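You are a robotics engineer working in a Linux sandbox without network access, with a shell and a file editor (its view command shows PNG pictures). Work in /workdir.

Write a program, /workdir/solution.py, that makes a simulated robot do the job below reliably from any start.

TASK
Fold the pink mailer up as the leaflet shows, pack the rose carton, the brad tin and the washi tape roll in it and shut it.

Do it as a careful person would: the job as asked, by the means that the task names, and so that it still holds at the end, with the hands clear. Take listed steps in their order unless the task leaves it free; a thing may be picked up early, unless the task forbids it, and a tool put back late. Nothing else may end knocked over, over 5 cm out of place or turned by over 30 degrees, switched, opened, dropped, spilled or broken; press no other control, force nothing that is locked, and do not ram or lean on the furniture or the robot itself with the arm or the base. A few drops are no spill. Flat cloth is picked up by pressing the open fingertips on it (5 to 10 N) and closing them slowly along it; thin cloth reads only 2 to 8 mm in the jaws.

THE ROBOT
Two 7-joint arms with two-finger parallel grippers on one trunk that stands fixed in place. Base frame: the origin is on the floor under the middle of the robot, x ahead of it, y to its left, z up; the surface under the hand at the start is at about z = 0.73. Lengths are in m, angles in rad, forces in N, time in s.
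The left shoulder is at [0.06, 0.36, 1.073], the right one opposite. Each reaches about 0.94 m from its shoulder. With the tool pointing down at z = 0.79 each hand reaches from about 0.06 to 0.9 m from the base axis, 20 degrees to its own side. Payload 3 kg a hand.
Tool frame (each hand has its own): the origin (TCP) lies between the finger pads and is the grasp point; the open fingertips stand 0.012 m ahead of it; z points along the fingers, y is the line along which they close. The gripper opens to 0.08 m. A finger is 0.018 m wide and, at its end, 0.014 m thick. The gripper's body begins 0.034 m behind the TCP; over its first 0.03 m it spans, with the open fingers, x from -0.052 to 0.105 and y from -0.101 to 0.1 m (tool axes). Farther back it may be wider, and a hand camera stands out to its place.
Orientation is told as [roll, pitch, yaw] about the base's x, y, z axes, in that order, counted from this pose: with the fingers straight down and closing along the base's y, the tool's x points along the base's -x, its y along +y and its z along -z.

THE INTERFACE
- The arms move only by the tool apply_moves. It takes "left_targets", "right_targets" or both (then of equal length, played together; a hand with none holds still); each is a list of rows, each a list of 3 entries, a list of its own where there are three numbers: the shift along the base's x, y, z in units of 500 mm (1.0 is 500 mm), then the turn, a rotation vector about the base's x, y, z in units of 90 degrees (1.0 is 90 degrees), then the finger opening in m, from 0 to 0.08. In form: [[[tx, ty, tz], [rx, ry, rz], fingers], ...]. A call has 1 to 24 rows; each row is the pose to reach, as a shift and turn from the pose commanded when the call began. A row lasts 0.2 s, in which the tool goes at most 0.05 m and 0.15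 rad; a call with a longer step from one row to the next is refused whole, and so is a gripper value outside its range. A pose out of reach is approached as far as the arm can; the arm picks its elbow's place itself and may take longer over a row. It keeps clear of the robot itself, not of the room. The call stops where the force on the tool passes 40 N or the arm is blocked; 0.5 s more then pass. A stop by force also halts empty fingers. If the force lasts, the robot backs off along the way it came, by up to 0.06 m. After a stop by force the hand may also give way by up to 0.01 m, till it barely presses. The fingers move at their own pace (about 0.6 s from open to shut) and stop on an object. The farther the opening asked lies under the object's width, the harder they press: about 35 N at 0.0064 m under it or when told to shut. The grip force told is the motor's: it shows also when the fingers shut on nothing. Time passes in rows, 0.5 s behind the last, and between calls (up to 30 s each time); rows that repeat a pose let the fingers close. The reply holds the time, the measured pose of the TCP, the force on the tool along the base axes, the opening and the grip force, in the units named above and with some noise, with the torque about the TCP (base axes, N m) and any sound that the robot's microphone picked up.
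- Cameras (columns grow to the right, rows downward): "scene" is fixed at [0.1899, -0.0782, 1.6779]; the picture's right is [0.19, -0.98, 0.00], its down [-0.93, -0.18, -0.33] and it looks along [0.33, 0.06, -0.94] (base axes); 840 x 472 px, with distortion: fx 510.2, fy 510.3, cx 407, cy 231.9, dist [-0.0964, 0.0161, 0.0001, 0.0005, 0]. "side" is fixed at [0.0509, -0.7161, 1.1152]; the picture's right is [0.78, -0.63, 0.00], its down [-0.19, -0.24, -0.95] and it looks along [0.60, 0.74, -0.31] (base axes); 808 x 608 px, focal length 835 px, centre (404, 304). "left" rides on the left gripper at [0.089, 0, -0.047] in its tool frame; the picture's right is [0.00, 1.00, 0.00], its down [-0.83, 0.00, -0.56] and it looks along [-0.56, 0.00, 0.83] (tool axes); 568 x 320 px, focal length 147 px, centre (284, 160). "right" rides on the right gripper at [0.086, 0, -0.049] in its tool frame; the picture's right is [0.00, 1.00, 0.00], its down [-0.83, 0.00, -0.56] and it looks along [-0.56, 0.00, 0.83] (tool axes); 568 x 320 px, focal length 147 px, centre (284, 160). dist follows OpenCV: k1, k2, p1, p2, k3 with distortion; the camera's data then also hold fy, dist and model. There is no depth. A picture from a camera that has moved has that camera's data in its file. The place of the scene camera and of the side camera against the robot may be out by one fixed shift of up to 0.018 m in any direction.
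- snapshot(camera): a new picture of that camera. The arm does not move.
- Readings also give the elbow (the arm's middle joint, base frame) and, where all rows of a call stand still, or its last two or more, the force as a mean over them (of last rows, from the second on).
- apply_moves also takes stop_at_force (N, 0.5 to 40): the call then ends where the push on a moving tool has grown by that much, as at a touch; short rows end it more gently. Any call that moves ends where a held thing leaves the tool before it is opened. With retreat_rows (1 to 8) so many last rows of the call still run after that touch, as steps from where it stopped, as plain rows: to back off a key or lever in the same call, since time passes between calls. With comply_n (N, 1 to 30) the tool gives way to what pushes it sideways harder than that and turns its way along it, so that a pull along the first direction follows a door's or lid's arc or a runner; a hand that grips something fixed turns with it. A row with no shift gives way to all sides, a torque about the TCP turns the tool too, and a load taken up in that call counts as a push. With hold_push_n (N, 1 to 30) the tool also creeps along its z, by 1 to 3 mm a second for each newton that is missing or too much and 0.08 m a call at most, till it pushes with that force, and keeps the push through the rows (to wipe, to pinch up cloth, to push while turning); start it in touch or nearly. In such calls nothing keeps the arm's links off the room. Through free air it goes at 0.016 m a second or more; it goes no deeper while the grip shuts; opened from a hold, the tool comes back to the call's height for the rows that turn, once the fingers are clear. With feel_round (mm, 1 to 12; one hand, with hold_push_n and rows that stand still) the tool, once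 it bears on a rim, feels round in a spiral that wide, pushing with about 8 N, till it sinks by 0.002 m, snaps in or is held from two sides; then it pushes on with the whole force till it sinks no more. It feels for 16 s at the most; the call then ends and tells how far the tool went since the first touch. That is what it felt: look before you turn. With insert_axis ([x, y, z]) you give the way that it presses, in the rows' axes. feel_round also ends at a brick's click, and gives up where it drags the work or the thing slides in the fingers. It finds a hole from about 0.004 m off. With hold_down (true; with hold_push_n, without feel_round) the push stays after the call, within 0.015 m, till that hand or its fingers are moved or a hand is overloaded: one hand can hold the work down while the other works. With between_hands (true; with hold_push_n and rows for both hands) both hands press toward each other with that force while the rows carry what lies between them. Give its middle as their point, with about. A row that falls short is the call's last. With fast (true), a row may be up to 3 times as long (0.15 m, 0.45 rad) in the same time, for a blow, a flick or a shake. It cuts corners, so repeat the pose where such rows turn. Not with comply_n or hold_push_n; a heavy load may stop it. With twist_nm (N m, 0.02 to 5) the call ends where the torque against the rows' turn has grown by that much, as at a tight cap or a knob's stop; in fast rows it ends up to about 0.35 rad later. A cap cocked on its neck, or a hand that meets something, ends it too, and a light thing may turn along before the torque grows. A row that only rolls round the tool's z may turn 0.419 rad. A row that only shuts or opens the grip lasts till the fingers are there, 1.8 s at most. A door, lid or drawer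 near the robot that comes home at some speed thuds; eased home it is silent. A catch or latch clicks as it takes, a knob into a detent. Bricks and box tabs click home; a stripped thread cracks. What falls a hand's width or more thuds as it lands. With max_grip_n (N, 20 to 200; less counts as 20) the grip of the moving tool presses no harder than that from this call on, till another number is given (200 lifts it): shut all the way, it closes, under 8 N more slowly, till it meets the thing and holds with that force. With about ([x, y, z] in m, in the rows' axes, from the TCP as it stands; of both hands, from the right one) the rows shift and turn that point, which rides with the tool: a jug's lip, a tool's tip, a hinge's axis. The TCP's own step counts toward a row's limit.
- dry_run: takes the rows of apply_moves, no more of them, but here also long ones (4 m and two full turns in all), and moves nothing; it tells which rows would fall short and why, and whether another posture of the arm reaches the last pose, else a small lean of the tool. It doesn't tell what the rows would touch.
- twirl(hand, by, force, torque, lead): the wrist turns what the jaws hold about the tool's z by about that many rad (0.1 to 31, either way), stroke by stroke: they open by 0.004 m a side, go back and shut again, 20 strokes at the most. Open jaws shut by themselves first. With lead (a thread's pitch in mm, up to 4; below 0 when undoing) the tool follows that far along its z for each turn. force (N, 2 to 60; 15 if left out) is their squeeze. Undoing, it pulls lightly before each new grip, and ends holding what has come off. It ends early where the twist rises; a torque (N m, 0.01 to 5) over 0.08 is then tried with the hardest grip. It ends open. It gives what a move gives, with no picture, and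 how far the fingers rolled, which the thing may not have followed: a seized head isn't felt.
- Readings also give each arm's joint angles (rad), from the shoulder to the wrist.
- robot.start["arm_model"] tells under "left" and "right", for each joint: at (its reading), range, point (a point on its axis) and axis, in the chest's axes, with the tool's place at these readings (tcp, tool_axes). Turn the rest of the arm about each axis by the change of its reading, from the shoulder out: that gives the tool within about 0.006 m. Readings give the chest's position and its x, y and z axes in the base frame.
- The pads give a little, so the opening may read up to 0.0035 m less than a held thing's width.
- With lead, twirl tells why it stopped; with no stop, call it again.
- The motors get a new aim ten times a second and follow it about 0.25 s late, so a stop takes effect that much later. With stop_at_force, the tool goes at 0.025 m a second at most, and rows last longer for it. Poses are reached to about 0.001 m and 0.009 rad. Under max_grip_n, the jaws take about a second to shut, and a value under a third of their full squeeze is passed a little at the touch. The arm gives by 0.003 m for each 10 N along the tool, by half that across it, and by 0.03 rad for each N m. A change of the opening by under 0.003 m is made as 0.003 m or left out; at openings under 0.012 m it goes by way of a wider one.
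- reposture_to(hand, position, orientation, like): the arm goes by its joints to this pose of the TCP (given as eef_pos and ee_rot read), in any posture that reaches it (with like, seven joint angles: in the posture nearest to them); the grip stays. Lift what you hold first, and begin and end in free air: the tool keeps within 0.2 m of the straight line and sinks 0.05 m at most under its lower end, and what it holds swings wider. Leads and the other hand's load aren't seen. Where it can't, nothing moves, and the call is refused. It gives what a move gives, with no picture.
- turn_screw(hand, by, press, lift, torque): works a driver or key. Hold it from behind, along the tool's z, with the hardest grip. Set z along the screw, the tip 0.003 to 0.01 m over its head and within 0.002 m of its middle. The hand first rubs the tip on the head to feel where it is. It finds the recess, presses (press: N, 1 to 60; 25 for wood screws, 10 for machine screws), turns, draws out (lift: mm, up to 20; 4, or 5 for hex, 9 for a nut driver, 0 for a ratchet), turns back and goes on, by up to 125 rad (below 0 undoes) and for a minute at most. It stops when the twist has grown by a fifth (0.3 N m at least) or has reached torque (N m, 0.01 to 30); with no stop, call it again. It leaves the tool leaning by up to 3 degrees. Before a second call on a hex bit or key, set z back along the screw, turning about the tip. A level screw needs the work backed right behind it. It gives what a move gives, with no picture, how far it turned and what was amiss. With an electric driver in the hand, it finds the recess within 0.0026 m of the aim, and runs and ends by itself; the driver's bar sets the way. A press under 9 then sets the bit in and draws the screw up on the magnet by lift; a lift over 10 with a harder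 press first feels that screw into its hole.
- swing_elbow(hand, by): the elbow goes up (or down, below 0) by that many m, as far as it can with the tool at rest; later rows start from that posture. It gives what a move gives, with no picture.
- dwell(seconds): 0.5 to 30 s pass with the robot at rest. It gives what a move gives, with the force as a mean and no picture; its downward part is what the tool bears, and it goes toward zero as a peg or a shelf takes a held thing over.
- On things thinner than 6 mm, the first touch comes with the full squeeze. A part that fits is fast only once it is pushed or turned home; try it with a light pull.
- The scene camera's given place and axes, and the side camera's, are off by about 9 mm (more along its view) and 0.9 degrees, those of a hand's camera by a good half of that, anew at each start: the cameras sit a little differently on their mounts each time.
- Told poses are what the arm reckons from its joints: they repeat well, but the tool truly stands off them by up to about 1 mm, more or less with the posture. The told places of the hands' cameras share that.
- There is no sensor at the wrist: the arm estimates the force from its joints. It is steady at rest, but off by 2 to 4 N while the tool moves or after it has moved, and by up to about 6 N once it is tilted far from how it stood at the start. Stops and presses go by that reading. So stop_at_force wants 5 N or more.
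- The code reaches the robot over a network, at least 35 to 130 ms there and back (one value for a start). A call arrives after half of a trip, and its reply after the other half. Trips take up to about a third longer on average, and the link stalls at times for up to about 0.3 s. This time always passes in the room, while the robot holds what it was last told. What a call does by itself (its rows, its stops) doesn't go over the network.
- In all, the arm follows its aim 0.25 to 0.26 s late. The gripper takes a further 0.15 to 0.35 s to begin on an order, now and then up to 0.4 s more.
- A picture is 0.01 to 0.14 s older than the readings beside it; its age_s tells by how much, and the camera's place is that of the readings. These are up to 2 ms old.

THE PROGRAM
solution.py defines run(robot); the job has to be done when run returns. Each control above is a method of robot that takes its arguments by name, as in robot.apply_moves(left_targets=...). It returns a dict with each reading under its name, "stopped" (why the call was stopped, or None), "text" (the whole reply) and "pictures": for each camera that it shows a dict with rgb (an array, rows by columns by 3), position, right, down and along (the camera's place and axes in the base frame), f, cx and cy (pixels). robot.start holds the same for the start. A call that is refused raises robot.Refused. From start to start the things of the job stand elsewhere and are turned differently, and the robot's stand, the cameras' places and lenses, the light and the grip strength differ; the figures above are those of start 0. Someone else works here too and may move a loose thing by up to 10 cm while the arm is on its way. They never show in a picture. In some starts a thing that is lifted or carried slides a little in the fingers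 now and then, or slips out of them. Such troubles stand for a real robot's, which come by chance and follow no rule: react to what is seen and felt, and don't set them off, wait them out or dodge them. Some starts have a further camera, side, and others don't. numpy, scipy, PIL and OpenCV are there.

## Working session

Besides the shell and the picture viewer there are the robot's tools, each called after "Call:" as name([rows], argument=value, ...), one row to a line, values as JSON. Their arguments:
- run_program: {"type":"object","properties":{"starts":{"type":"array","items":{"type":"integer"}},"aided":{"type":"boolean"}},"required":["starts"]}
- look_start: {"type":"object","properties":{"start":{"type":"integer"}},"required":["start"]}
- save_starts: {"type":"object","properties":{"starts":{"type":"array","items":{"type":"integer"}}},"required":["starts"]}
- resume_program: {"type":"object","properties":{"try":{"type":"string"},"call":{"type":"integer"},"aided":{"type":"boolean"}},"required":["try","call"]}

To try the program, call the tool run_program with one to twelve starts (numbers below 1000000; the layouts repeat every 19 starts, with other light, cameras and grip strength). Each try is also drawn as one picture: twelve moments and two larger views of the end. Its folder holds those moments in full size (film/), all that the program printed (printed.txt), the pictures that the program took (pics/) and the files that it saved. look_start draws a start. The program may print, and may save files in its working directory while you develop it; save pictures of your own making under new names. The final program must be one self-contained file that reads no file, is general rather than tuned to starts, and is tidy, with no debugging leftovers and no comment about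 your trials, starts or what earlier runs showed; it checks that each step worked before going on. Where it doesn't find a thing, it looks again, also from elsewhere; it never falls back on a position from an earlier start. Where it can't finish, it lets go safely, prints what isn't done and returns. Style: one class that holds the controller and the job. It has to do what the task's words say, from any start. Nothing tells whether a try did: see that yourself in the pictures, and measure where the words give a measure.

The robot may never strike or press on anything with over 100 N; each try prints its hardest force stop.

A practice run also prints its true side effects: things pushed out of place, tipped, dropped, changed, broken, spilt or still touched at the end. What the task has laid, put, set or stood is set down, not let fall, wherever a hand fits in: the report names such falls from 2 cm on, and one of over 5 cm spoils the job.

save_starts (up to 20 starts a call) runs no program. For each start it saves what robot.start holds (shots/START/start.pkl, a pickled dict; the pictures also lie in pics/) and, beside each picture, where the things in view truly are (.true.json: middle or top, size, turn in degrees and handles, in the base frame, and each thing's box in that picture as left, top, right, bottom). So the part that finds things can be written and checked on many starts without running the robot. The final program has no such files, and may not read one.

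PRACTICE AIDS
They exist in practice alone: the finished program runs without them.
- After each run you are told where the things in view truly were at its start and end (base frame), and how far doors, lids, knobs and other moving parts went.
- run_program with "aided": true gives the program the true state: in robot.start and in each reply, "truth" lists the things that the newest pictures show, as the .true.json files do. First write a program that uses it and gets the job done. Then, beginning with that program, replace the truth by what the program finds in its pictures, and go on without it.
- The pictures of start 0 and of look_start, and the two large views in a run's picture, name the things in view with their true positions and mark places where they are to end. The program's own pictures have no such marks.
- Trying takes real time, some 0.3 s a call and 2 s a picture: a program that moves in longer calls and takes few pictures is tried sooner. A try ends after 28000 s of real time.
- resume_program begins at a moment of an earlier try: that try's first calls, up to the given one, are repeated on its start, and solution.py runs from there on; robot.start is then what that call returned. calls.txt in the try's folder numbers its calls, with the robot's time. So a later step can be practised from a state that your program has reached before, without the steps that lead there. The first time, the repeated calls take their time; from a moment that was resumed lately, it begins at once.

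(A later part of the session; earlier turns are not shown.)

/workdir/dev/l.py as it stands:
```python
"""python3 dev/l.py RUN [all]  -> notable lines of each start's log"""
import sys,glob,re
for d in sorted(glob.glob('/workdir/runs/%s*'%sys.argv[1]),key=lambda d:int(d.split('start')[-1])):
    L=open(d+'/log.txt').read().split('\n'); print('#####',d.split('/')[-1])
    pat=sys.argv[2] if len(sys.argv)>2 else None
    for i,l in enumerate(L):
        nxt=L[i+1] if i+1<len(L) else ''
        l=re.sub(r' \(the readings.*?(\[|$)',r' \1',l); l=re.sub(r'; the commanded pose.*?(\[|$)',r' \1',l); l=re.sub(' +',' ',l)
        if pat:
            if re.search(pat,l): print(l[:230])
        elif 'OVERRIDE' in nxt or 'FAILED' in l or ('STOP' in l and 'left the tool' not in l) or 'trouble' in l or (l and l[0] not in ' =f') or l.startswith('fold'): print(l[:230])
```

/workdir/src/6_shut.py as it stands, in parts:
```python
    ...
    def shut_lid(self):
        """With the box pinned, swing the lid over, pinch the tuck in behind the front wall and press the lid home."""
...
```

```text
truly, at the start (base frame, m): pink mailer middle [0.334, -0.061, 0.731], turned -78.0 degrees; rose carton middle [0.476, 0.391, 0.746], turned 4.0 degrees; pink mailer inside top [0.338, -0.06, 0.733], turned -78.0 degrees; brad tin middle [0.472, 0.301, 0.746], turned -2.0 degrees; washi tape roll middle [0.468, 0.211, 0.746], turned -2.0 degrees; pink mailer lid middle [0.485, -0.03, 0.731], turned to -0.0 degrees (shut 90.0, open 0.0); pink mailer right lid wing middle [0.504, -0.119, 0.731], turned to 0.0 degrees (shut 90.0, open 0.0); pink mailer back wall middle [0.41, -0.045, 0.731], turned to -0.0 degrees (shut 90.0, open 0.0); small project board middle [0.472, 0.301, 0.733], turned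 -2.0 degrees; pink mailer tuck flap middle [0.556, -0.015, 0.731], turned to -0.0 degrees (shut 90.0, open 0.0); pink mailer right back ear middle [0.429, -0.146, 0.731], turned to 0.0 degrees (shut 90.0, open 0.0); pink mailer left lid wing middle [0.467, 0.06, 0.731], turned to 0.0 degrees (shut 90.0, open 0.0); pink mailer left back ear middle [0.388, 0.055, 0.731], turned to 0.0 degrees (shut 90.0, open 0.0); pink mailer right outer wall middle [0.356, -0.169, 0.731], turned to -0.0 degrees (shut 90.0, open 0.0); mailer leaflet middle [0.756, -0.04, 0.863], turned -84.0 degrees; pink mailer right wall top middle [0.362, -0.198, 0.731], turned to -0.0 degrees (shut 90.0, open 0.0)
truly, at the end (base frame, m): pink mailer middle [0.398, -0.049, 0.731], turned -141.0 degrees; rose carton middle [0.476, 0.391, 0.746], turned 4.0 degrees; pink mailer inside top [0.401, -0.052, 0.733], turned -141.0 degrees; brad tin middle [0.472, 0.301, 0.746], turned -2.0 degrees; washi tape roll middle [0.468, 0.211, 0.746], turned -2.0 degrees; pink mailer right lid wing middle [0.425, -0.227, 0.732], turned to 1.3 degrees (shut 90.0, open 0.0); pink mailer left front ear middle [0.43, 0.075, 0.732], turned to 0.7 degrees (shut 90.0, open 0.0); pink mailer right back ear middle [0.367, -0.173, 0.732], turned to 0.5 degrees (shut 90.0, open 0.0); pink mailer lid middle [0.495, -0.169, 0.732], turned to 0.0 degrees (shut 90.0, open 0.0); pink mailer front wall middle [0.35, 0.011, 0.732], turned to 0.6 degrees (shut 90.0, open 0.0); pink mailer back wall middle [0.447, -0.11, 0.732], turned to 0.1 degrees (shut 90.0, open 0.0); pink mailer tuck flap middle [0.541, -0.226, 0.732], turned to 0.1 degrees (shut 90.0, open 0.0); pink mailer left outer wall middle [0.484, 0.02, 0.732],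 turned to 0.2 degrees (shut 90.0, open 0.0); pink mailer right outer wall middle [0.313, -0.118, 0.732], turned to 0.5 degrees (shut 90.0, open 0.0); pink mailer right wall top middle [0.289, -0.137, 0.732], turned to 1.1 degrees (shut 90.0, open 0.0); pink mailer left wall top middle [0.507, 0.039, 0.732], turned to 0.3 degrees (shut 90.0, open 0.0)
truly, parts that move: pink mailer lid turns from 90 (shut) to 0 (open) degrees: -0 at the start, -0 to -0 on the way, 0 at the end; pink mailer right lid wing turns from 90 (shut) to 0 (open) degrees: 0 at the start, 0 to 1.3 on the way, 1.3 at the end; pink mailer back wall turns from 90 (shut) to 0 (open) degrees: -0 at the start, -0 to 0.6 on the way, 0.1 at the end; pink mailer tuck flap turns from 90 (shut) to 0 (open) degrees: -0 at the start, -0 to 0.1 on the way, 0.1 at the end; pink mailer right back ear turns from 90 (shut) to 0 (open) degrees: 0 at the start, 0 to 0.5 on the way, 0.5 at the end; pink mailer left lid wing turns from 90 (shut) to 0 (open) degrees: 0 at the start, 0 to 0 on the way, 0 at the end; pink mailer left back ear turns from 90 (shut) to 0 (open) degrees: 0 at the start, 0 to 0.1 on the way, 0.1 at the end; pink mailer right outer wall turns from 90 (shut) to 0 (open) degrees: -0 at the start, -0 to 2 on the way, 0.5 at the end
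Not done: could not turn the blank

start 13: the program ran to its end; ended at 590 s after 433 calls; force stops 4, the hardest at 53 N; side effects: none; picture: runs/062_start13/film.png
truly, at the start (base frame, m): pink mailer middle [0.475, -0.059, 0.731], turned -173.0 degrees; rose carton middle [0.489, 0.405, 0.746], turned -5.0 degrees; pink mailer inside top [0.476, -0.063, 0.733], turned -173.0 degrees; brad tin middle [0.471, 0.317, 0.746], turned -11.0 degrees; washi tape roll middle [0.454, 0.229, 0.746], turned -11.0 degrees; small project board middle [0.471, 0.317, 0.733], turned -11.0 degrees; pink mailer right outer wall middle [0.366, -0.072, 0.731], turned to -0.0 degrees (shut 90.0, open 0.0); pink mailer right front ear middle [0.365, 0.005, 0.731], turned to -0.0 degrees (shut 90.0, open 0.0); pink mailer right wall top middle [0.336, -0.076, 0.731], turned to -0.0 degrees (shut 90.0, open 0.0); pink mailer front wall middle [0.466, 0.018, 0.731], turned to 0.0 degrees (shut 90.0, open 0.0); pink mailer right back ear middle [0.383, -0.147, 0.731], turned to 0.0 degrees (shut 90.0, open 0.0); pink mailer right inner wall middle [0.307, -0.079, 0.731], turned to -0.0 degrees (shut 90.0, open 0.0); pink mailer back wall middle [0.484, -0.137, 0.731], turned to -0.0 degrees (shut 90.0, open 0.0); pink mailer left outer wall middle [0.584, -0.046, 0.731], turned to -0.0 degrees (shut 90.0, open 0.0); pink mailer left front ear middle [0.568, 0.029, 0.731], turned to -0.0 degrees (shut 90.0, open 0.0); pink mailer right lid wing middle [0.403, -0.224, 0.731], turned to 0.0 degrees (shut 90.0, open 0.0)
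truly, at the end (base frame, m): pink mailer middle [0.495, -0.059, 0.731], turned -93.0 degrees; rose carton middle [0.489, 0.405, 0.746], turned -5.0 degrees; pink mailer inside top [0.499, -0.059, 0.733], turned -93.0 degrees; brad tin middle [0.471, 0.317, 0.746], turned -11.0 degrees; washi tape roll middle [0.454, 0.229, 0.746], turned -11.0 degrees; pink mailer left inner wall middle [0.502, 0.093, 0.782], turned to 1.0 degrees (shut 90.0, open 0.0); pink mailer right inner wall middle [0.49, -0.154, 0.797], turned to 25.9 degrees (shut 90.0, open 0.0); pink mailer right wall top middle [0.49, -0.174, 0.776], turned to 58.2 degrees (shut 90.0, open 0.0); pink mailer right lid wing middle [0.597, -0.154, 0.809], turned to -0.0 degrees (shut 90.0, open 0.0); pink mailer left wall top middle [0.501, 0.07, 0.765], turned to 0.9 degrees (shut 90.0, open 0.0); pink mailer left lid wing middle [0.606, 0.028, 0.809], turned to -1.4 degrees (shut 90.0, open 0.0); pink mailer left front ear middle [0.463, 0.024, 0.761], turned to 86.3 degrees (shut 90.0, open 0.0); pink mailer right outer wall middle [0.49, -0.158, 0.752], turned to 51.6 degrees (shut 90.0, open 0.0); pink mailer right back ear middle [0.526, -0.144, 0.761], turned to 81.0 degrees (shut 90.0, open 0.0); pink mailer left back ear middle [0.534, 0.023, 0.761], turned to 82.3 degrees (shut 90.0, open 0.0); pink mailer left outer wall middle [0.5, 0.046, 0.747], turned to 35.8 degrees (shut 90.0, open 0.0)
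truly, parts that move: pink mailer right outer wall turns from 90 (shut) to 0 (open) degrees: -0 at the start, -0 to 90.6 on the way, 51.6 at the end; pink mailer right front ear turns from 90 (shut) to 0 (open) degrees: -0 at the start, -26.8 to 114 on the way, 86.7 at the end; pink mailer right wall top turns from 90 (shut) to 0 (open) degrees: -0 at the start, -0 to 98.6 on the way, 58.2 at the end; pink mailer front wall turns from 90 (shut) to 0 (open) degrees: 0 at the start, 0 to 146.7 on the way, 77.2 at the end; pink mailer right back ear turns from 90 (shut) to 0 (open) degrees: 0 at the start, -17.2 to 113.6 on the way, 81 at the end; pink mailer right inner wall turns from 90 (shut) to 0 (open) degrees: -0 at the start, -0 to 111.5 on the way, 25.9 at the end; pink mailer back wall turns from 90 (shut) to 0 (open) degrees: -0 at the start, -0 to 150.6 on the way, 77.8 at the end; pink mailer left outer wall turns from 90 (shut) to 0 (open) degrees: -0 at the start, -0 to 59 on the way, 35.8 at the end
Not done: could not roll the right wall in

start 16: the program ran to its end; ended at 62 s after 72 calls; force stops 0; side effects: none; picture: runs/062_start16/film.png
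truly, at the start (base frame, m): pink mailer middle [0.371, -0.012, 0.731], turned -91.0 degrees; rose carton middle [0.585, 0.293, 0.746], turned -90.0 degrees; pink mailer inside top [0.375, -0.012, 0.733], turned -91.0 degrees; brad tin middle [0.495, 0.302, 0.746], turned -96.0 degrees; washi tape roll middle [0.406, 0.311, 0.746], turned -96.0 degrees; pink mailer back wall middle [0.449, -0.013, 0.731], turned to -0.0 degrees (shut 90.0, open 0.0); pink mailer lid middle [0.525, -0.014, 0.731], turned to -0.0 degrees (shut 90.0, open 0.0); pink mailer right lid wing middle [0.525, -0.105, 0.731], turned to 0.0 degrees (shut 90.0, open 0.0); pink mailer right back ear middle [0.446, -0.115, 0.731], turned to 0.0 degrees (shut 90.0, open 0.0); pink mailer tuck flap middle [0.598, -0.015, 0.731], turned to -0.0 degrees (shut 90.0, open 0.0); pink mailer right outer wall middle [0.369, -0.122, 0.731], turned to -0.0 degrees (shut 90.0, open 0.0); pink mailer left lid wing middle [0.528, 0.077, 0.731], turned to 0.0 degrees (shut 90.0, open 0.0); pink mailer left back ear middle [0.449, 0.089, 0.731], turned to 0.0 degrees (shut 90.0, open 0.0); pink mailer right wall top middle [0.369, -0.151, 0.731], turned to -0.0 degrees (shut 90.0, open 0.0); pink mailer right inner wall middle [0.368, -0.18, 0.731], turned to -0.0 degrees (shut 90.0, open 0.0); pink mailer left outer wall middle [0.373, 0.098, 0.731], turned to -0.0 degrees (shut 90.0, open 0.0)
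truly, at the end (base frame, m): pink mailer middle [0.371, -0.012, 0.731], turned -91.0 degrees; rose carton middle [0.585, 0.293, 0.746], turned -90.0 degrees; pink mailer inside top [0.375, -0.012, 0.733], turned -91.0 degrees; brad tin middle [0.495, 0.302, 0.746], turned -96.0 degrees; washi tape roll middle [0.406, 0.311, 0.746], turned -96.0 degrees; pink mailer right inner wall middle [0.368, -0.18, 0.731], turned to -0.0 degrees (shut 90.0, open 0.0); pink mailer left inner wall middle [0.374, 0.157, 0.731], turned to -0.0 degrees (shut 90.0, open 0.0); pink mailer right wall top middle [0.369, -0.151, 0.731], turned to -0.0 degrees (shut 90.0, open 0.0); pink mailer left wall top middle [0.373, 0.128, 0.731], turned to -0.0 degrees (shut 90.0, open 0.0); pink mailer right outer wall middle [0.369, -0.122, 0.731], turned to -0.0 degrees (shut 90.0, open 0.0); pink mailer left outer wall middle [0.373, 0.098, 0.731], turned to -0.0 degrees (shut 90.0, open 0.0); pink mailer left front ear middle [0.296, 0.092, 0.731], turned to -0.0 degrees (shut 90.0, open 0.0); pink mailer right back ear middle [0.446, -0.115, 0.731], turned to 0.0 degrees (shut 90.0, open 0.0); pink mailer right front ear middle [0.293, -0.113, 0.731], turned to -0.0 degrees (shut 90.0, open 0.0); pink mailer left back ear middle [0.449, 0.089, 0.731], turned to 0.0 degrees (shut 90.0, open 0.0); small project board middle [0.495, 0.302, 0.733], turned -96.0 degrees
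truly, parts that move: pink mailer back wall turns from 90 (shut) to 0 (open) degrees: -0 at the start, -0 to -0 on the way, -0 at the end; pink mailer lid turns from 90 (shut) to 0 (open) degrees: -0 at the start, -0 to -0 on the way, -0 at the end; pink mailer right lid wing turns from 90 (shut) to 0 (open) degrees: 0 at the start, 0 to 0 on the way, 0 at the end; pink mailer right back ear turns from 90 (shut) to 0 (open) degrees: 0 at the start, 0 to 0 on the way, 0 at the end; pink mailer tuck flap turns from 90 (shut) to 0 (open) degrees: -0 at the start, -0 to -0 on the way, -0 at the end; pink mailer right outer wall turns from 90 (shut) to 0 (open) degrees: -0 at the start, -0 to -0 on the way, -0 at the end; pink mailer left lid wing turns from 90 (shut) to 0 (open) degrees: 0 at the start, 0 to 0 on the way, 0 at the end; pink mailer left back ear turns from 90 (shut) to 0 (open) degrees: 0 at the start, 0 to 0 on the way, 0 at the end
Not done: could not turn the blank

start 17: the program ran to its end; ended at 81 s after 78 calls; force stops 0; side effects: none; picture: runs/062_start17/film.png
truly, at the start (base frame, m): pink mailer middle [0.426, -0.082, 0.731], turned -173.0 degrees; rose carton middle [0.472, 0.169, 0.746], turned 177.0 degrees; pink mailer inside top [0.427, -0.086, 0.733], turned -173.0 degrees; brad tin middle [0.486, 0.258, 0.746], turned 171.0 degrees; washi tape roll middle [0.501, 0.347, 0.746], turned 171.0 degrees; pink mailer left back ear middle [0.537, -0.145, 0.731], turned to 0.0 degrees (shut 90.0, open 0.0); pink mailer left wall top middle [0.565, -0.065, 0.731], turned to -0.0 degrees (shut 90.0, open 0.0); pink mailer left inner wall middle [0.594, -0.061, 0.731], turned to -0.0 degrees (shut 90.0,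 open 0.0); pink mailer left outer wall middle [0.535, -0.068, 0.731], turned to -0.0 degrees (shut 90.0, open 0.0); pink mailer left lid wing middle [0.535, -0.225, 0.731], turned to 0.0 degrees (shut 90.0, open 0.0); pink mailer left front ear middle [0.518, 0.007, 0.731], turned to -0.0 degrees (shut 90.0, open 0.0); pink mailer back wall middle [0.436, -0.159, 0.731], turned to -0.0 degrees (shut 90.0, open 0.0); small project board middle [0.486, 0.258, 0.733], turned 171.0 degrees; pink mailer lid middle [0.445, -0.235, 0.731], turned to -0.0 degrees (shut 90.0, open 0.0); pink mailer front wall middle [0.417, -0.005, 0.731], turned to 0.0 degrees (shut 90.0, open 0.0); pink mailer tuck flap middle [0.454, -0.307, 0.731], turned to -0.0 degrees (shut 90.0, open 0.0)
truly, at the end (base frame, m): pink mailer middle [0.426, -0.082, 0.731], turned -173.0 degrees; rose carton middle [0.472, 0.169, 0.746], turned 177.0 degrees; pink mailer inside top [0.427, -0.086, 0.733], turned -173.0 degrees; brad tin middle [0.486, 0.258, 0.746], turned 171.0 degrees; washi tape roll middle [0.501, 0.347, 0.746], turned 171.0 degrees; pink mailer lid middle [0.445, -0.235, 0.731], turned to -0.0 degrees (shut 90.0, open 0.0); pink mailer tuck flap middle [0.454, -0.307, 0.731], turned to -0.0 degrees (shut 90.0, open 0.0); pink mailer right lid wing middle [0.355, -0.247, 0.731], turned to 0.0 degrees (shut 90.0, open 0.0); pink mailer back wall middle [0.436, -0.159, 0.731], turned to -0.0 degrees (shut 90.0, open 0.0); pink mailer front wall middle [0.417, -0.005, 0.731], turned to 0.0 degrees (shut 90.0, open 0.0); pink mailer left lid wing middle [0.535, -0.225, 0.731], turned to 0.0 degrees (shut 90.0, open 0.0); pink mailer right back ear middle [0.334, -0.17, 0.731], turned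 to 0.0 degrees (shut 90.0, open 0.0); pink mailer left front ear middle [0.518, 0.007, 0.731], turned to -0.0 degrees (shut 90.0, open 0.0); small project board middle [0.486, 0.258, 0.733], turned 171.0 degrees; pink mailer left back ear middle [0.537, -0.145, 0.731], turned to 0.0 degrees (shut 90.0, open 0.0); pink mailer right front ear middle [0.315, -0.018, 0.731], turned to -0.0 degrees (shut 90.0, open 0.0)
truly, parts that move: pink mailer left back ear turns from 90 (shut) to 0 (open) degrees: 0 at the start, 0 to 0 on the way, 0 at the end; pink mailer left wall top turns from 90 (shut) to 0 (open) degrees: -0 at the start, -0 to -0 on the way, -0 at the end; pink mailer left inner wall turns from 90 (shut) to 0 (open) degrees: -0 at the start, -0 to -0 on the way, -0 at the end; pink mailer left outer wall turns from 90 (shut) to 0 (open) degrees: -0 at the start, -0 to -0 on the way, -0 at the end; pink mailer left lid wing turns from 90 (shut) to 0 (open) degrees: 0 at the start, 0 to 0 on the way, 0 at the end; pink mailer left front ear turns from 90 (shut) to 0 (open) degrees: -0 at the start, -0 to -0 on the way, -0 at the end; pink mailer back wall turns from 90 (shut) to 0 (open) degrees: -0 at the start, -0 to -0 on the way, -0 at the end; pink mailer lid turns from 90 (shut) to 0 (open) degrees: -0 at the start, -0 to -0 on the way, -0 at the end
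Not done: could not turn the blank
```

```bash
cd /workdir
python3 dev/l.py 062 | awk '/#####/{n=0} {n++; if(n<=9) print}' | cut -c1-200
```

```text
##### 062_start0
 #96 t=149 watch_lid 0.2s q=0.80 [ 475. -171. -180.] moved [0.6 1.9 0.2] err [-1. -2.2 -0.3] | bac 32 | bac 32+8
 #116 t=189 raise_back 0.2s q=0.84 [ 471. -173. -178.] moved [-4. -2. 2.] err [-0.3 -1.4 -0.1] | bac 79 lid -39 | lid -39-9
roll the right wall in: the tab did not click home
 peek trouble #325 [-0.9 0.3 -1. ] 0 fro 77 bac 79 lid -48 LFear 88 RFear 87 RBear 83 Rout 51 Rtop 44 Rinn 66 [-0. -1. -0.] [-0. 1. 0.]
 #335 t=465 recover 0.4s q=0.87 [ 497. -191. -90.] moved [-0.9 0.3 -1. ] err [ 0.2 -1.2 0.6] | LFear 88 LBear 82 Lwin -1 Lout 34 Ltop 1 Linn 1 RBear 83 Rwin 0 Rout 51 Rtop 44 Rinn 66 | RBear 83+12 Rou
 #346 t=474 carry 0.1s q=0.73 [ 497. -193. -91.] tilt 1 moved [-0. -0.4 -1.8] err [ 0.7 -1.8 0.7] | | RFear 87+9
 #350 STOP stopped in row 17 (right hand): the force on the tool passed its limit at 54 N [roll_side_in:1035]
roll the right wall in: stopped in row 17 (right hand): the force on the tool passed its limit at 54 N 
##### 062_start1
 #105 t=160 watch_lid 0.1s q=0.86 [ 520. -111. -180.] moved [0.6 1.8 0.4] err [-3.1 -2. -0.8] | bac 31 | bac 31+14
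 #202 t=326 raise_side 0.2s q=0.87 [ 501. -151. -90.] moved [ 1.2 -1. -0.2] err [-0.7 0.8 0. ] | Lout 41 Ltop 1 | Lout 41+5 Ltop 1-8
 #285 STOP stopped in row 1 (right hand): the force on the tool passed its limit at 40 N [roll_side_in:1044 seat:1027]
roll the right wall in: stopped in row 1 (right hand): the force on the tool passed its limit at 40 N 
 peek trouble #288 [ 1.1 -0.8 -1.3] 0 fro 92 LFear 90 LBear 86 Lout 41 RFear 90 RBear 90 Rout 90 Rtop 70 Rinn 107 [ 1. -1. 3.] [-2. 0. 1.]
 #298 t=429 recover 2.2s q=0.14 FAILED [419. -99. -62.] tilt 42 moved [-81.9 -29.8 27.7] err [ 81.9 29.8 -27.7] | fro 77 LFear 86 LBear 82 Lwin -0 Ltop 1 Linn 1 RFear 86 RBear 82 Rout 51 Rtop 44 Rinn 
 #303 t=436 hold_front 1.3s q=0.03 FAILED [419. -99. -62.] tilt 42 moved [0. 0. 0.] err [0. 0. 0.] | fro 77 | 
roll the right wall in: the jaws did not close on the card
##### 062_start2
 #108 t=163 watch_lid 0.1s q=0.88 [ 455. -61. -181.] moved [-0.7 -0.5 -0.7] err [1.2 0.4 0.6] | bac 32 | bac 32+16
 #205 t=332 raise_side 0.2s q=0.82 [ 495. -106. -90.] moved [-0. -0.3 0.1] err [ 0.2 0.4 -0.2] | Ltop 1 | Ltop 1-7
roll the right wall in: the tab did not click home
 peek trouble #339 [-1.7 -0.6 -0.3] 0 fro 82 bac 90 lid -49 RFear 90 RBear 90 Rout 90 Rtop 70 Rinn 108 [-0. -1. 3.] [ 0. -0. -0.]
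 #361 t=494 carry 0.1s q=0.74 [495. -60. -92.] tilt 1 moved [ 0. 0. -2.] err [-0.4 -0.7 0.8] | | LFear 86-9 RFear 90+5
 #379 t=512 square_walls 0.1s q=0.72 [494. -58. -90.] moved [-0.6 2.7 1.2] err [ 2. -2. 1.1] | fro 82 bac 88 | RFear 90+5 RBear 90+6 Rout 90+4 Rinn 108-88
roll the right wall in: the tab did not click home
 peek trouble #456 [-0.1 -0.7 -0.4] 0 fro 76 bac 81 lid -49 LFear 86 RFear 86 RBear 83 Rout 51 Rtop 45 Rinn 66 [-2. 1. 2.] [ 0. -1. -2.]
##### 062_start3
 #27 STOP stopped in row 23 (left hand): the force on the tool passed its limit at 40 N [turn_blank:829 drive:816]
turn the blank: stopped in row 23 (left hand): the force on the tool passed its limit at 40 N 
 peek trouble #30 [ 44.7 7.4 -49.9] 0 [1. 2. 3.] [-0. -2. 0.]
raise the back wall: the end of the lid did not come up
 peek trouble #109 [0.1 2.8 0.4] 0 fro 76 LFear -10 RFear -10 [-2. 4. 20.] [-2. -1. -1.]
 #137 STOP stopped in row 8 (left hand): the force on the tool passed its limit at 40 N [raise_back:896]
raise the back wall: stopped in row 8 (left hand): the force on the tool passed its limit at 40 N 
 peek trouble #140 [1.2 1. 0.3] 0 fro 76 lid 8 LFear -10 RFear -10 [1. 1. 2.] [-1. -1. -1.]
##### 062_start4
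 #47 STOP stopped in row 3 (right hand): the force on the tool passed its limit at 40 N [raise_front:858]
raise the front wall: stopped in row 3 (right hand): the force on the tool passed its limit at 40 N 
 peek trouble #50 [ 0.5 -2. 0.4] 0 [ 1. -1. -1.] [-2. -2. 2.]
raise the back wall: the end of the lid did not come up
 peek trouble #118 [0.5 1.5 0.2] 0 fro 76 LFear -10 RFear -10 [-0. 2. 23.] [-1. -2. -1.]
raise the back wall: the end of the lid did not come up
 peek trouble #156 [0.3 1.4 0.2] 0 fro 76 LFear -10 RFear -10 [-1. 3. 21.] [-1. 0. -2.]
raise the back wall: the end of the lid did not come up
##### 062_start5
 #137 t=217 watch_lid 0.2s q=0.86 [ 475. -60. -180.] moved [0.8 2.8 0.5] err [-2.2 -2.9 -0.7] | bac 30 | bac 30+15
 #266 t=428 raise_side 0.2s q=0.69 [495. -61. -92.] tilt 1 moved [ 0.5 0.4 -0.4] err [-0.4 -3.6 0.5] | Rtop 1 | Rtop 1-9
 #270 t=429 carry 1.1s q=0.67 [495. -61. -92.] tilt 1 moved [0. 0. 0.] err [ 0.3 -4.2 0.9] | | 
roll the right wall in: the tab did not click home
 peek trouble #365 [-2.3 -1.3 0.8] 0 fro 77 bac 81 lid -49 LFear 86 RFear 87 RBear 83 Rout 51 Rtop 45 Rinn 66 [-0. -1. -2.] [1. 0. 1.]
 #375 t=540 recover 0.5s q=0.87 [495. -63. -89.] moved [-2.3 -1.3 0.8] err [-0.4 0.6 -0.1] | LBear 82 Lwin -1 Lout 37 Ltop 1 Linn 1 RFear 87 RBear 83 Rwin 0 Rout 51 Rtop 45 Rinn 66 | RFear 87+10 RBear
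 #390 STOP stopped in row 17 (right hand): the force on the tool passed its limit at 50 N [roll_side_in:1035]
roll the right wall in: stopped in row 17 (right hand): the force on the tool passed its limit at 50 N 
##### 062_start7
 #106 t=163 watch_lid 0.1s q=0.77 [ 475. -121. -180.] moved [1.8 2.5 0.2] err [-1.8 -2.7 -0.2] | bac 31 | bac 31+8
raise the right wall: an arm fell short of its aim
 peek trouble #208 [ 0.7 0.4 -0.2] 0 fro 76 LBear 82 Lout 42 RFear 86 RBear 82 [ 1. -2. 0.] [ 1. -1. -1.]
Not done: an arm fell short of its aim
Traceback (most recent call last):
RuntimeError: an arm fell short of its aim
During handling of the above exception, another exception occurred:
Traceback (most recent call last):
##### 062_start9
turn the blank: an arm fell short of its aim
 peek trouble #31 [-48.2 42. -65.8] 0 [-0. 0. 0.] [ 0. -1. -1.]
Not done: an arm fell short of its aim
Traceback (most recent call last):
RuntimeError: an arm fell short of its aim
During handling of the above exception, another exception occurred:
Traceback (most recent call last):
RuntimeError: an arm fell short of its aim
##### 062_start10
 #40 STOP stopped in row 8 (left hand): the force on the tool passed its limit at 40 N [turn_blank:829 drive:816]
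turn the blank: stopped in row 8 (left hand): the force on the tool passed its limit at 40 N 
 peek trouble #43 [10.6 -0.6 -9.7] 0 [-1. 2. -2.] [-2. -2. 1.]
turn the blank: it found no way there; nothing moved
 peek trouble #59 [-0.6 0.3 0.1] 0 [-2. -0. -2.] [-1. 1. -0.]
turn the blank: it found no way there; nothing moved
 peek trouble #74 [-0.5 0.5 0.1] 0 [ 0. 1. -1.] [-1. -1. -1.]
Not done: could not turn the blank
##### 062_start13
 #77 STOP stopped in row 9 (left hand): the force on the tool passed its limit at 40 N [raise_back:896]
raise the back wall: stopped in row 9 (left hand): the force on the tool passed its limit at 40 N 
 peek trouble #80 [ 1.1 1.6 -0.3] 0 fro 77 lid 8 LFear -11 RFear -11 [ 1. 1. -2.] [-1. 1. -0.]
 #111 t=170 watch_lid 0.2s q=0.68 [ 475. -39. -180.] moved [ 0.5 1. -0.3] err [-2. -6.7 0.3] | bac 31 | bac 31+18
 #208 t=341 raise_side 0.2s q=0.70 [ 496. -111. -90.] moved [ 1.1 -1.6 -0.3] err [-0.5 1.5 0. ] | Lout 41 | Lout 41+8
 #224 t=359 carry 0.1s q=0.69 [494. -62. -92.] tilt 1 moved [-1. -2. -2.] err [ 0.2 0.3 -0. ] | | Lout 41+8 Ltop 1-5
 #240 t=382 raise_side 0.2s q=0.69 [494. -62. -92.] moved [-0.2 -0.3 0. ] err [0.7 1.1 0. ] | Rtop 1 | Rtop 1-8
 #262 t=401 square_walls 0.1s q=0.71 [493. -59. -90.] moved [-1.1 1.4 2. ] err [ 1.5 -2.6 0.5] | fro 82 bac 74 | RFear 90+5 RBear 102-7 Rinn 18+5
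##### 062_start16
turn the blank: it found no way there; nothing moved
 peek trouble #22 [ 0.5 -0.2 -0.2] 0 [ 1. -0. -1.] [-2. -1. -0.]
turn the blank: it found no way there; nothing moved
 peek trouble #35 [ 0.9 -0.1 -0.2] 0 [1. 0. 1.] [1. 0. 1.]
turn the blank: it found no way there; nothing moved
 peek trouble #48 [ 0.8 -0. -0.2] 0 [-0. -1. 0.] [-0. 1. -2.]
turn the blank: it found no way there; nothing moved
 peek trouble #61 [ 0.7 -0.1 -0.2] 0 [ 0. 1. -0.] [ 0. -1. 0.]
##### 062_start17
turn the blank: it found no way there; nothing moved
 peek trouble #22 [-0.7 -0.5 0.1] 0 [-0. 1. 0.] [ 2. -0. -0.]
turn the blank: it found no way there; nothing moved
 peek trouble #37 [-0.4 -0.3 0.1] 0 [0. 2. 0.] [-0. -1. 1.]
turn the blank: it found no way there; nothing moved
 peek trouble #52 [-0.5 -0.4 0.1] 0 [-1. 3. 0.] [ 0. -1. 2.]
turn the blank: it found no way there; nothing moved
 peek trouble #67 [-0.4 -0.6 0.1] 0 [-1. 1. 1.] [ 0. -1. -1.]
```

```bash
cd /workdir && python3 dev/l.py 062 'peek (square|roll)|click|square_walls 0' | awk '/#####/{n=0} {n++; if(n<=10) print}' | sed 's/ peek //; s/roll_side_in/roll/; s/square_walls/sq/; s/\] \[[-0-9. ]*\]$/]/' | grep -v "roll:103[45]" | cut -c1-190 | grep -v "start\(4\|7\|9\|10\|16\|17\)$"
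```

```text
##### 062_start0
roll:1036 #240 [-1.1 2.1 -0.9] 0 fro 86 bac 72 LFear 88 LBear 82 Lout 41 RFear 90 RBear 103 Rout 90 Rtop 69 Rinn 17 [ 0. -2. 6.]
 #247 t=373 sq 0.1s q=0.79 [ 495. -188. -90.] moved [-0.1 4.1 1.1] err [ 1.6 -1.3 0.6] | fro 80 bac 72 | RFear 90+5
sq:999 #260 [-1.6 1.3 -1.6] 0 fro 93 LFear 89 LBear 87 Lout 34 RFear 89 RBear 89 Rout 88 Rtop 74 Rinn 15 [-4. 1. 17.]
roll:1043 #268 [-0.6 0.3 -1.6] 0 fro 92 LFear 90 LBear 87 Lout 34 RFear 90 RBear 90 Rout 90 Rtop 69 Rinn 111 [-1. -1. 16.]
sq:999 #299 [-2.9 1.3 -1. ] 0 fro 92 LFear 98 LBear 90 Lout 34 RFear 90 RBear 90 Rout 90 Rtop 69 Rinn 106 [-2. -3. 18.]
roll:1050 #304 [-1.9 0.3 -1. ] 0 fro 92 LFear 98 LBear 91 Lout 34 RFear 90 RBear 90 Rout 90 Rtop 68 Rinn 111 [-2. -1. 23.]
roll the right wall in: the tab did not click home
##### 062_start1
roll:1036 #249 [-0.1 1.5 -1. ] 0 fro 86 bac 72 LFear 86 LBear 82 Lout 41 RFear 90 RBear 103 Rout 90 Rtop 71 Rinn 16 [ 1. -1. 7.]
 #256 t=382 sq 0.1s q=0.76 [500. -68. -90.] moved [-0.1 4.5 1. ] err [ 0.9 -1.2 0.3] | fro 80 bac 72 | RFear 89+6
sq:999 #268 [ 0.1 1.2 -1.3] 0 fro 93 LFear 90 LBear 88 Lout 41 RFear 89 RBear 89 Rout 88 Rtop 75 Rinn 14 [-1. -1. 17.]
roll:1043 #274 [ 0.1 0.2 -1.3] 0 fro 92 LFear 91 LBear 89 Lout 41 RFear 90 RBear 90 Rout 90 Rtop 69 Rinn 111 [-1. -1. 16.]
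##### 062_start2
roll:1036 #252 [ 0.6 0.7 -0.8] 0 fro 86 bac 73 LFear 86 LBear 84 Lout 41 RFear 90 RBear 104 Rout 90 Rtop 71 Rinn 17 [-1. -0. 13.]
 #259 t=390 sq 0.1s q=0.75 [494. -58. -90.] moved [-0.4 2.7 1.2] err [ 1.6 -1.7 0.3] | fro 81 bac 73 | RFear 91+4 RBear 101-6 Rout 89+5 Rtop 72-5
sq:999 #271 [-0.6 1.7 -1.3] 0 fro 93 LFear 88 LBear 88 Lout 39 RFear 89 RBear 89 Rout 89 Rtop 75 Rinn 15 [-2. 2. 21.]
roll:1043 #278 [ 0.4 -0.3 -1.3] 0 fro 92 LFear 87 LBear 87 Lout 38 RFear 90 RBear 90 Rout 90 Rtop 70 Rinn 110 [-2. -1. 16.]
 #297 t=433 sq 0.1s q=0.79 [496. -60. -91.] moved [ 0.4 -0.3 -1.3] err [ 0.7 -2.4 0.3] | fro 92 bac 91 | RFear 90+5 RBear 90+6 Rout 90+5
sq:999 #312 [-0.7 2.4 -0.3] 0 fro 92 LFear 105 LBear 101 Lout 38 RFear 90 RBear 90 Rout 90 Rtop 71 Rinn 107 [-1. 3. 22.]
roll:1050 #318 [-1.7 -0.6 -0.3] 2 fro 92 LFear 101 LBear 96 Lout 38 RFear 90 RBear 90 Rout 90 Rtop 70 Rinn 110 [-0. -0. 21.]
roll the right wall in: the tab did not click home
##### 062_start3
roll:1036 #317 [ 0.2 2.9 -1. ] 0 fro 87 bac 70 LFear 86 LBear 82 Lout 41 RFear 90 RBear 103 Rout 90 Rtop 69 Rinn 20 [0. 4. 9.]
 #324 t=476 sq 0.1s q=0.75 [ 494. -174. -90.] moved [-0.8 4.9 1. ] err [ 1.1 -1.6 0.2] | fro 80 bac 70 | RFear 89+7 RBear 100-5
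sq:999 #335 [-0.1 0.6 -1.2] 0 fro 93 LFear 88 LBear 88 Lout 41 RFear 89 RBear 89 Rout 89 Rtop 72 Rinn 18 [-2. 1. 16.]
roll:1043 #342 [-0.1 0.6 -1.2] 0 fro 92 LFear 92 LBear 91 Lout 41 RFear 90 RBear 90 Rout 90 Rtop 69 Rinn 111 [ 0. 2. 15.]
 #348 heard: click
roll:1036 #388 [ 0. -2.3 -0.6] 0 fro 88 LFear 90 LBear 90 Lout 90 Ltop 79 Linn 8 RFear 89 RBear 89 Rout 90 Rtop 90 Rinn 89 [1. 0. 2.]
roll:1043 #393 [ 0. -1.3 -0.6] 0 fro 88 LFear 90 LBear 90 Lout 90 Ltop 70 Linn 108 RFear 89 RBear 89 Rout 90 Rtop 90 Rinn 89 [-2. -5. 3.]
##### 062_start5
roll:1036 #281 [1. 0. 0.] 0 fro 86 bac 73 LFear 86 LBear 82 Lout 41 RFear 90 RBear 103 Rout 90 Rtop 71 Rinn 17 [-0. 1. 8.]
 #288 t=448 sq 0.1s q=0.79 [495. -59. -90.] moved [0. 2. 2.] err [ 1.5 -1. 0.3] | fro 80 bac 73 | RFear 89+7 Rtop 73-5
sq:999 #298 [-0.5 2. -1.3] 0 fro 93 LFear 90 LBear 87 Lout 37 RFear 89 RBear 89 Rout 88 Rtop 76 Rinn 15 [-2. 2. 13.]
roll:1043 #305 [-0.5 1. -1.3] 0 fro 92 LFear 92 LBear 89 Lout 37 RFear 90 RBear 90 Rout 90 Rtop 69 Rinn 111 [-2. -1. 17.]
 #323 t=488 sq 0.1s q=0.81 [496. -60. -90.] moved [-0.5 0. -0.3] err [ 1.3 -1.7 0.2] | fro 92 bac 92 | RFear 90+6 RBear 90+6
sq:999 #338 [-2.3 1.7 -0.2] 0 fro 92 LFear 103 LBear 100 Lout 37 RFear 90 RBear 90 Rout 90 Rtop 70 Rinn 107 [ 3. 0. 19.]
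roll:1050 #343 [-2.3 -0.3 -0.2] 1 fro 92 LFear 101 LBear 98 Lout 37 RFear 90 RBear 90 Rout 90 Rtop 70 Rinn 110 [ 2. 1. 21.]
roll the right wall in: the tab did not click home
##### 062_start13
roll:1036 #255 [-0.1 -1.6 0. ] 0 fro 86 bac 74 LFear 86 LBear 82 Lout 41 RFear 91 RBear 102 Rout 90 Rtop 70 Rinn 18 [ 2. 1. 10.]
 #262 t=401 sq 0.1s q=0.71 [493. -59. -90.] moved [-1.1 1.4 2. ] err [ 1.5 -2.6 0.5] | fro 82 bac 74 | RFear 90+5 RBear 102-7 Rinn 18+5
sq:999 #273 [0. 0. 0.] 0 fro 92 LFear 93 LBear 93 Lout 37 RFear 90 RBear 90 Rout 90 Rtop 73 Rinn 17 [-0. 2. 14.]
roll:1043 #279 [0. 1. 0.] 0 fro 92 LFear 96 LBear 95 Lout 37 RFear 90 RBear 90 Rout 90 Rtop 70 Rinn 110 [ 1. 3. 15.]
 #297 t=441 sq 0.1s q=0.75 [493. -59. -90.] moved [ 0. 0. -0.] err [ 1.9 -2.7 0.3] | fro 92 bac 92 | RBear 90+13
sq:999 #310 [0. 0. 0.] 0 fro 92 LFear 102 LBear 100 Lout 37 RFear 90 RBear 90 Rout 90 Rtop 70 Rinn 107 [ 2. 2. 19.]
roll:1050 #315 [ 0. -1. 0.] 0 fro 92 LFear 102 LBear 99 Lout 37 RFear 90 RBear 90 Rout 90 Rtop 70 Rinn 110 [ 1. 4. 20.]
roll the right wall in: the tab did not click home
```

```bash
cd /workdir && sed -n '/roll the left wall in/,$p' runs/062_start3/log.txt | sed 's/  */ /g' | grep -v "peek roll" | cut -c1-210 | head -60
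```

```text
== #365 t=527 roll the left wall in
 #370 t=530 hold_front 0.1s q=0.72 [ 495. -175. -91.] moved [ 0.6 0.1 -0.5] err [-0.7 0.4 0.4] | fro 91 | 
 #377 t=536 carry 1.0s q=0.66 [ 495. -259. -90.] tilt 2 moved [ 0. 1. -0.] err [-0. 1.3 0.6] | | 
 #403 force [27. 11.] [roll_side_in:1044 seat:1025 press_down:251]
 #404 STOP stopped in row 1 (left hand): the held thing left the tool; the commanded pose is now the measured one [roll_side_in:1044 seat:1026]
 #405 heard: click
 #416 t=580 roll_side_in 1.1s q=0.57 [ 495. -259. -90.] tilt 1 moved [ 0. -1.3 -0.6] err [-0.1 3.3 0.6] | | 
 OVERRIDE
 #420 t=584 carry 1.0s q=0.59 [ 480. -176. -90.] tilt 1 moved [ 0. -1. 0.] err [0. 4.4 0.4] | | 
 OVERRIDE
== #423 t=590 pack the rose carton
 #428 spot 480 {'roll': [-0.9, 0.3, -54.0], 'carton': [266.0, -261.9, -10.0], 'tin': [-1.0, -1.7, -54.0]} missing []
 OVERRIDE
 #433 spot 150 {'carton': [1.5, 2.7, 0.0], 'tin': [-14.7, 2.3, -54.0]} missing []
 OVERRIDE
 peek pack:1108 #441 [-1. 0. 0.] 0 fro 89 bac 90 lid -44 LFear 89 LBear 89 Lout 90 Ltop 91 Linn 89 Rtop 90 Rinn 89 [-0. 1. 0.] [-1. -1. -1.]
 #444 t=610 pack 0.1s q=0.80 [ 479. -176. -90.] moved [-1. 0. 0.] err [ 2.7 1.1 -0.1] | | 
 peek pack:1112 #448 [-2.7 -1.1 0.1] 0 fro 89 bac 90 lid -44 LFear 89 LBear 89 Lout 90 Ltop 91 Linn 89 RBear 89 Rtop 90 Rinn 89 [ 1. -0. 1.] [-1. -1. -1.]
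 peek pack:1113 #452 [-1.7 -0.1 0.1] 0 fro 89 bac 90 lid -44 LFear 89 LBear 89 Lout 90 Ltop 91 Linn 89 RBear 89 Rout 90 Rinn 89 [2. 2. 2.] [-1. -1. -1.]
 peek pack:1115 #456 [-1.7 -1.1 0.1] 0 fro 89 bac 90 lid -44 LFear 89 LBear 89 Lout 90 Ltop 91 Linn 89 Rtop 90 [-0. 1. -0.] [-1. -1. -2.]
 peek pack:1117 #460 [-1.7 -1.1 0.1] 0 fro 89 bac 90 lid -44 LBear 89 Lout 90 Linn 89 RFear 89 RBear 89 Rout 90 Rtop 90 Rinn 89 [ 1. -0. 0.] [-0. 0. -1.]
 peek pack:1118 #464 [-1.7 -0.1 0.1] 0 fro 89 bac 90 LFear 89 LBear 89 Lout 90 Ltop 91 Linn 89 RBear 89 Rout 90 Rtop 90 Rinn 89 [ 1. -0. 3.] [-0. 0. -1.]
 peek pack:1119 #468 [-1.7 -0.1 0.1] 0 fro 89 bac 90 lid -44 Ltop 91 Linn 89 RBear 89 Rout 90 Rtop 90 Rinn 89 [-3. 0. 0.] [-0. 0. -1.]
 #475 t=629 check_contents 0.1s q=0.85 [ 480. -175. -90.] moved [-1.7 -0.1 0.1] err [ 0.3 0.4 -0.5] | | 
 #477 spot 200 {'tin': [-131.6, -328.2, -54.0]} missing ['rose carton']
 OVERRIDE
== #477 t=629 pack the brad tin
 #482 spot 480 {'roll': [-0.7, 0.0, -54.0], 'carton': [227.1, 79.3, 50.0], 'tin': [-0.8, -1.9, -54.0]} missing []
 OVERRIDE
 #487 spot 150 {'roll': [-12.5, 5.0, -54.0], 'carton': [28.3, 291.0, 155.0]} missing ['brad tin']
 OVERRIDE
 peek pack:1108 #495 [-0.3 -0.4 0.5] 0 fro 89 bac 90 lid -44 Ltop 91 Linn 89 RFear 89 RBear 89 Rout 90 Rtop 90 Rinn 89 [0. 1. 2.] [-1. -1. -0.]
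 #498 t=649 pack 0.1s q=0.81 [ 480. -175. -90.] moved [-0.3 -0.4 0.5] err [ 1.5 0.7 -0.4] | | 
 peek pack:1112 #502 [-1.5 -0.7 0.4] 0 fro 89 bac 90 lid -44 LBear 89 Ltop 91 Linn 89 RFear 89 RBear 89 Rout 90 Rtop 90 Rinn 89 [1. 0. 3.] [-1. -1. -0.]
 peek pack:1113 #506 [-1.5 -0.7 0.4] 0 fro 89 bac 90 lid -44 LBear 89 Ltop 91 Linn 89 RFear 89 RBear 89 Rout 90 Rtop 90 Rinn 89 [-1. 2. 6.] [-1. -1. -0.]
 peek pack:1115 #510 [-1.5 -0.7 0.4] 0 fro 89 bac 90 lid -44 Ltop 91 RFear 89 RBear 89 Rout 90 Rtop 90 Rinn 89 [ 0. -1. 0.] [-1. -1. 0.]
 #517 t=663 check_contents 0.1s q=0.83 [ 480. -175. -90.] moved [-1.5 -0.7 0.4] err [ 0.1 0.3 -0.5] | | 
 #519 spot 200 {'carton': [11.4, -62.6, 0.0], 'tin': [-102.4, 21.9, -59.0]} missing []
 OVERRIDE
== #519 t=663 pack the washi tape roll
 #524 spot 480 {'roll': [-0.8, 0.1, -54.0], 'carton': [227.8, 78.6, 50.0], 'tin': [220.0, 279.6, -59.0]} missing []
 OVERRIDE
 #529 spot 150 {'roll': [0.8, 0.7, -54.0], 'carton': [152.5, 205.5, 55.0]} missing []
 OVERRIDE
 peek pack:1108 #537 [-0.1 -0.3 0.5] 0 fro 89 bac 90 lid -44 LFear 89 Lout 90 Ltop 91 Linn 89 RFear 89 Rout 90 Rtop 90 Rinn 89 [-0. 1. 1.] [-0. -1. 0.]
 #540 t=682 pack 0.1s q=0.84 [ 480. -175. -90.] moved [-0.1 -0.3 0.5] err [ 1.5 0.4 -0.4] | | 
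 peek pack:1112 #544 [-1.5 -0.4 0.4] 0 fro 89 bac 90 LFear 89 Lout 90 Ltop 91 Linn 89 RFear 89 RBear 89 Rout 90 Rtop 90 Rinn 89 [ 0. -0. 3.] [-0. -2. -0.]
 peek pack:1113 #548 [-1.5 -0.4 0.4] 0 fro 89 bac 90 LFear 89 Lout 90 Ltop 91 Linn 89 RFear 89 RBear 89 Rout 90 Rtop 90 Rinn 89 [-0. -0. 1.] [-0. -2. -0.]
 peek pack:1115 #552 [-1.5 -0.4 0.4] 0 fro 89 bac 90 lid -44 LFear 89 Lout 90 Ltop 91 Linn 89 RFear 89 RBear 89 Rout 90 Rtop 90 Rinn 89 [2. 1. 2.] [-0. -2. 0.]
 #559 t=695 check_contents 0.1s q=0.86 [ 480. -175. -90.] moved [-1.5 -0.4 0.4] err [ 0.2 0.2 -0.5] | | 
 #561 spot 200 {'roll': [-1.1, -0.7, -53.0], 'carton': [-1.6, -59.1, 150.0], 'tin': [-102.2, 22.7, -59.0]} missing []
 OVERRIDE
== #561 t=695 fold the flaps
 #594 t=771 fold_flaps 0.2s q=0.81 [ 478. -171. -91.] moved [-2.2 3.8 -0.5] err [-0.1 -0.8 -0.2] | Lwin 94 Rwin 104 | Lwin 94+6
== #594 t=771 shut the lid
 #601 t=781 shut_lid 0.1s q=0.76 [ 478. -171. -91.] moved [0.1 0.8 0.2] err [-0.8 2. -0.7] | | 
 peek shut_lid:1216 #610 [ 0.8 -2. 0.7] 0 fro 90 bac 90 lid -37 tuc 38 LFear 89 LBear 89 Lwin 94 Lout 90 Ltop 94 Linn 86 Rwin 104 [ 2. 0. 14.] [-1. 0. 1.]
 peek shut_lid:1217 #614 [ 0.8 -2. 0.7] 0 fro 90 bac 91 lid 45 tuc 38 LFear 89 LBear 90 Lwin 94 Lout 90 Ltop 95 Linn 84 Rwin 103 [ 2. -0. 13.] [1. 0. 1.]
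 peek shut_lid:1218 #618 [-1.2 -3. -1.3] 0 fro 90 bac 91 lid 44 tuc 38 LFear 89 LBear 90 Lwin 94 Lout 90 Ltop 95 Linn 84 Rwin 103 [ 2. 0. 11.] [ 0. -0. 1.]
 peek shut_lid:1220 #622 [ 1.8 -3. 0.7] 0 fro 90 bac 89 lid 57 tuc 99 LFear 89 LBear 89 Lwin 94 Lout 90 Ltop 95 Linn 84 Rwin 103 [ 2. 1. 11.] [-4. -3. 2.]
```

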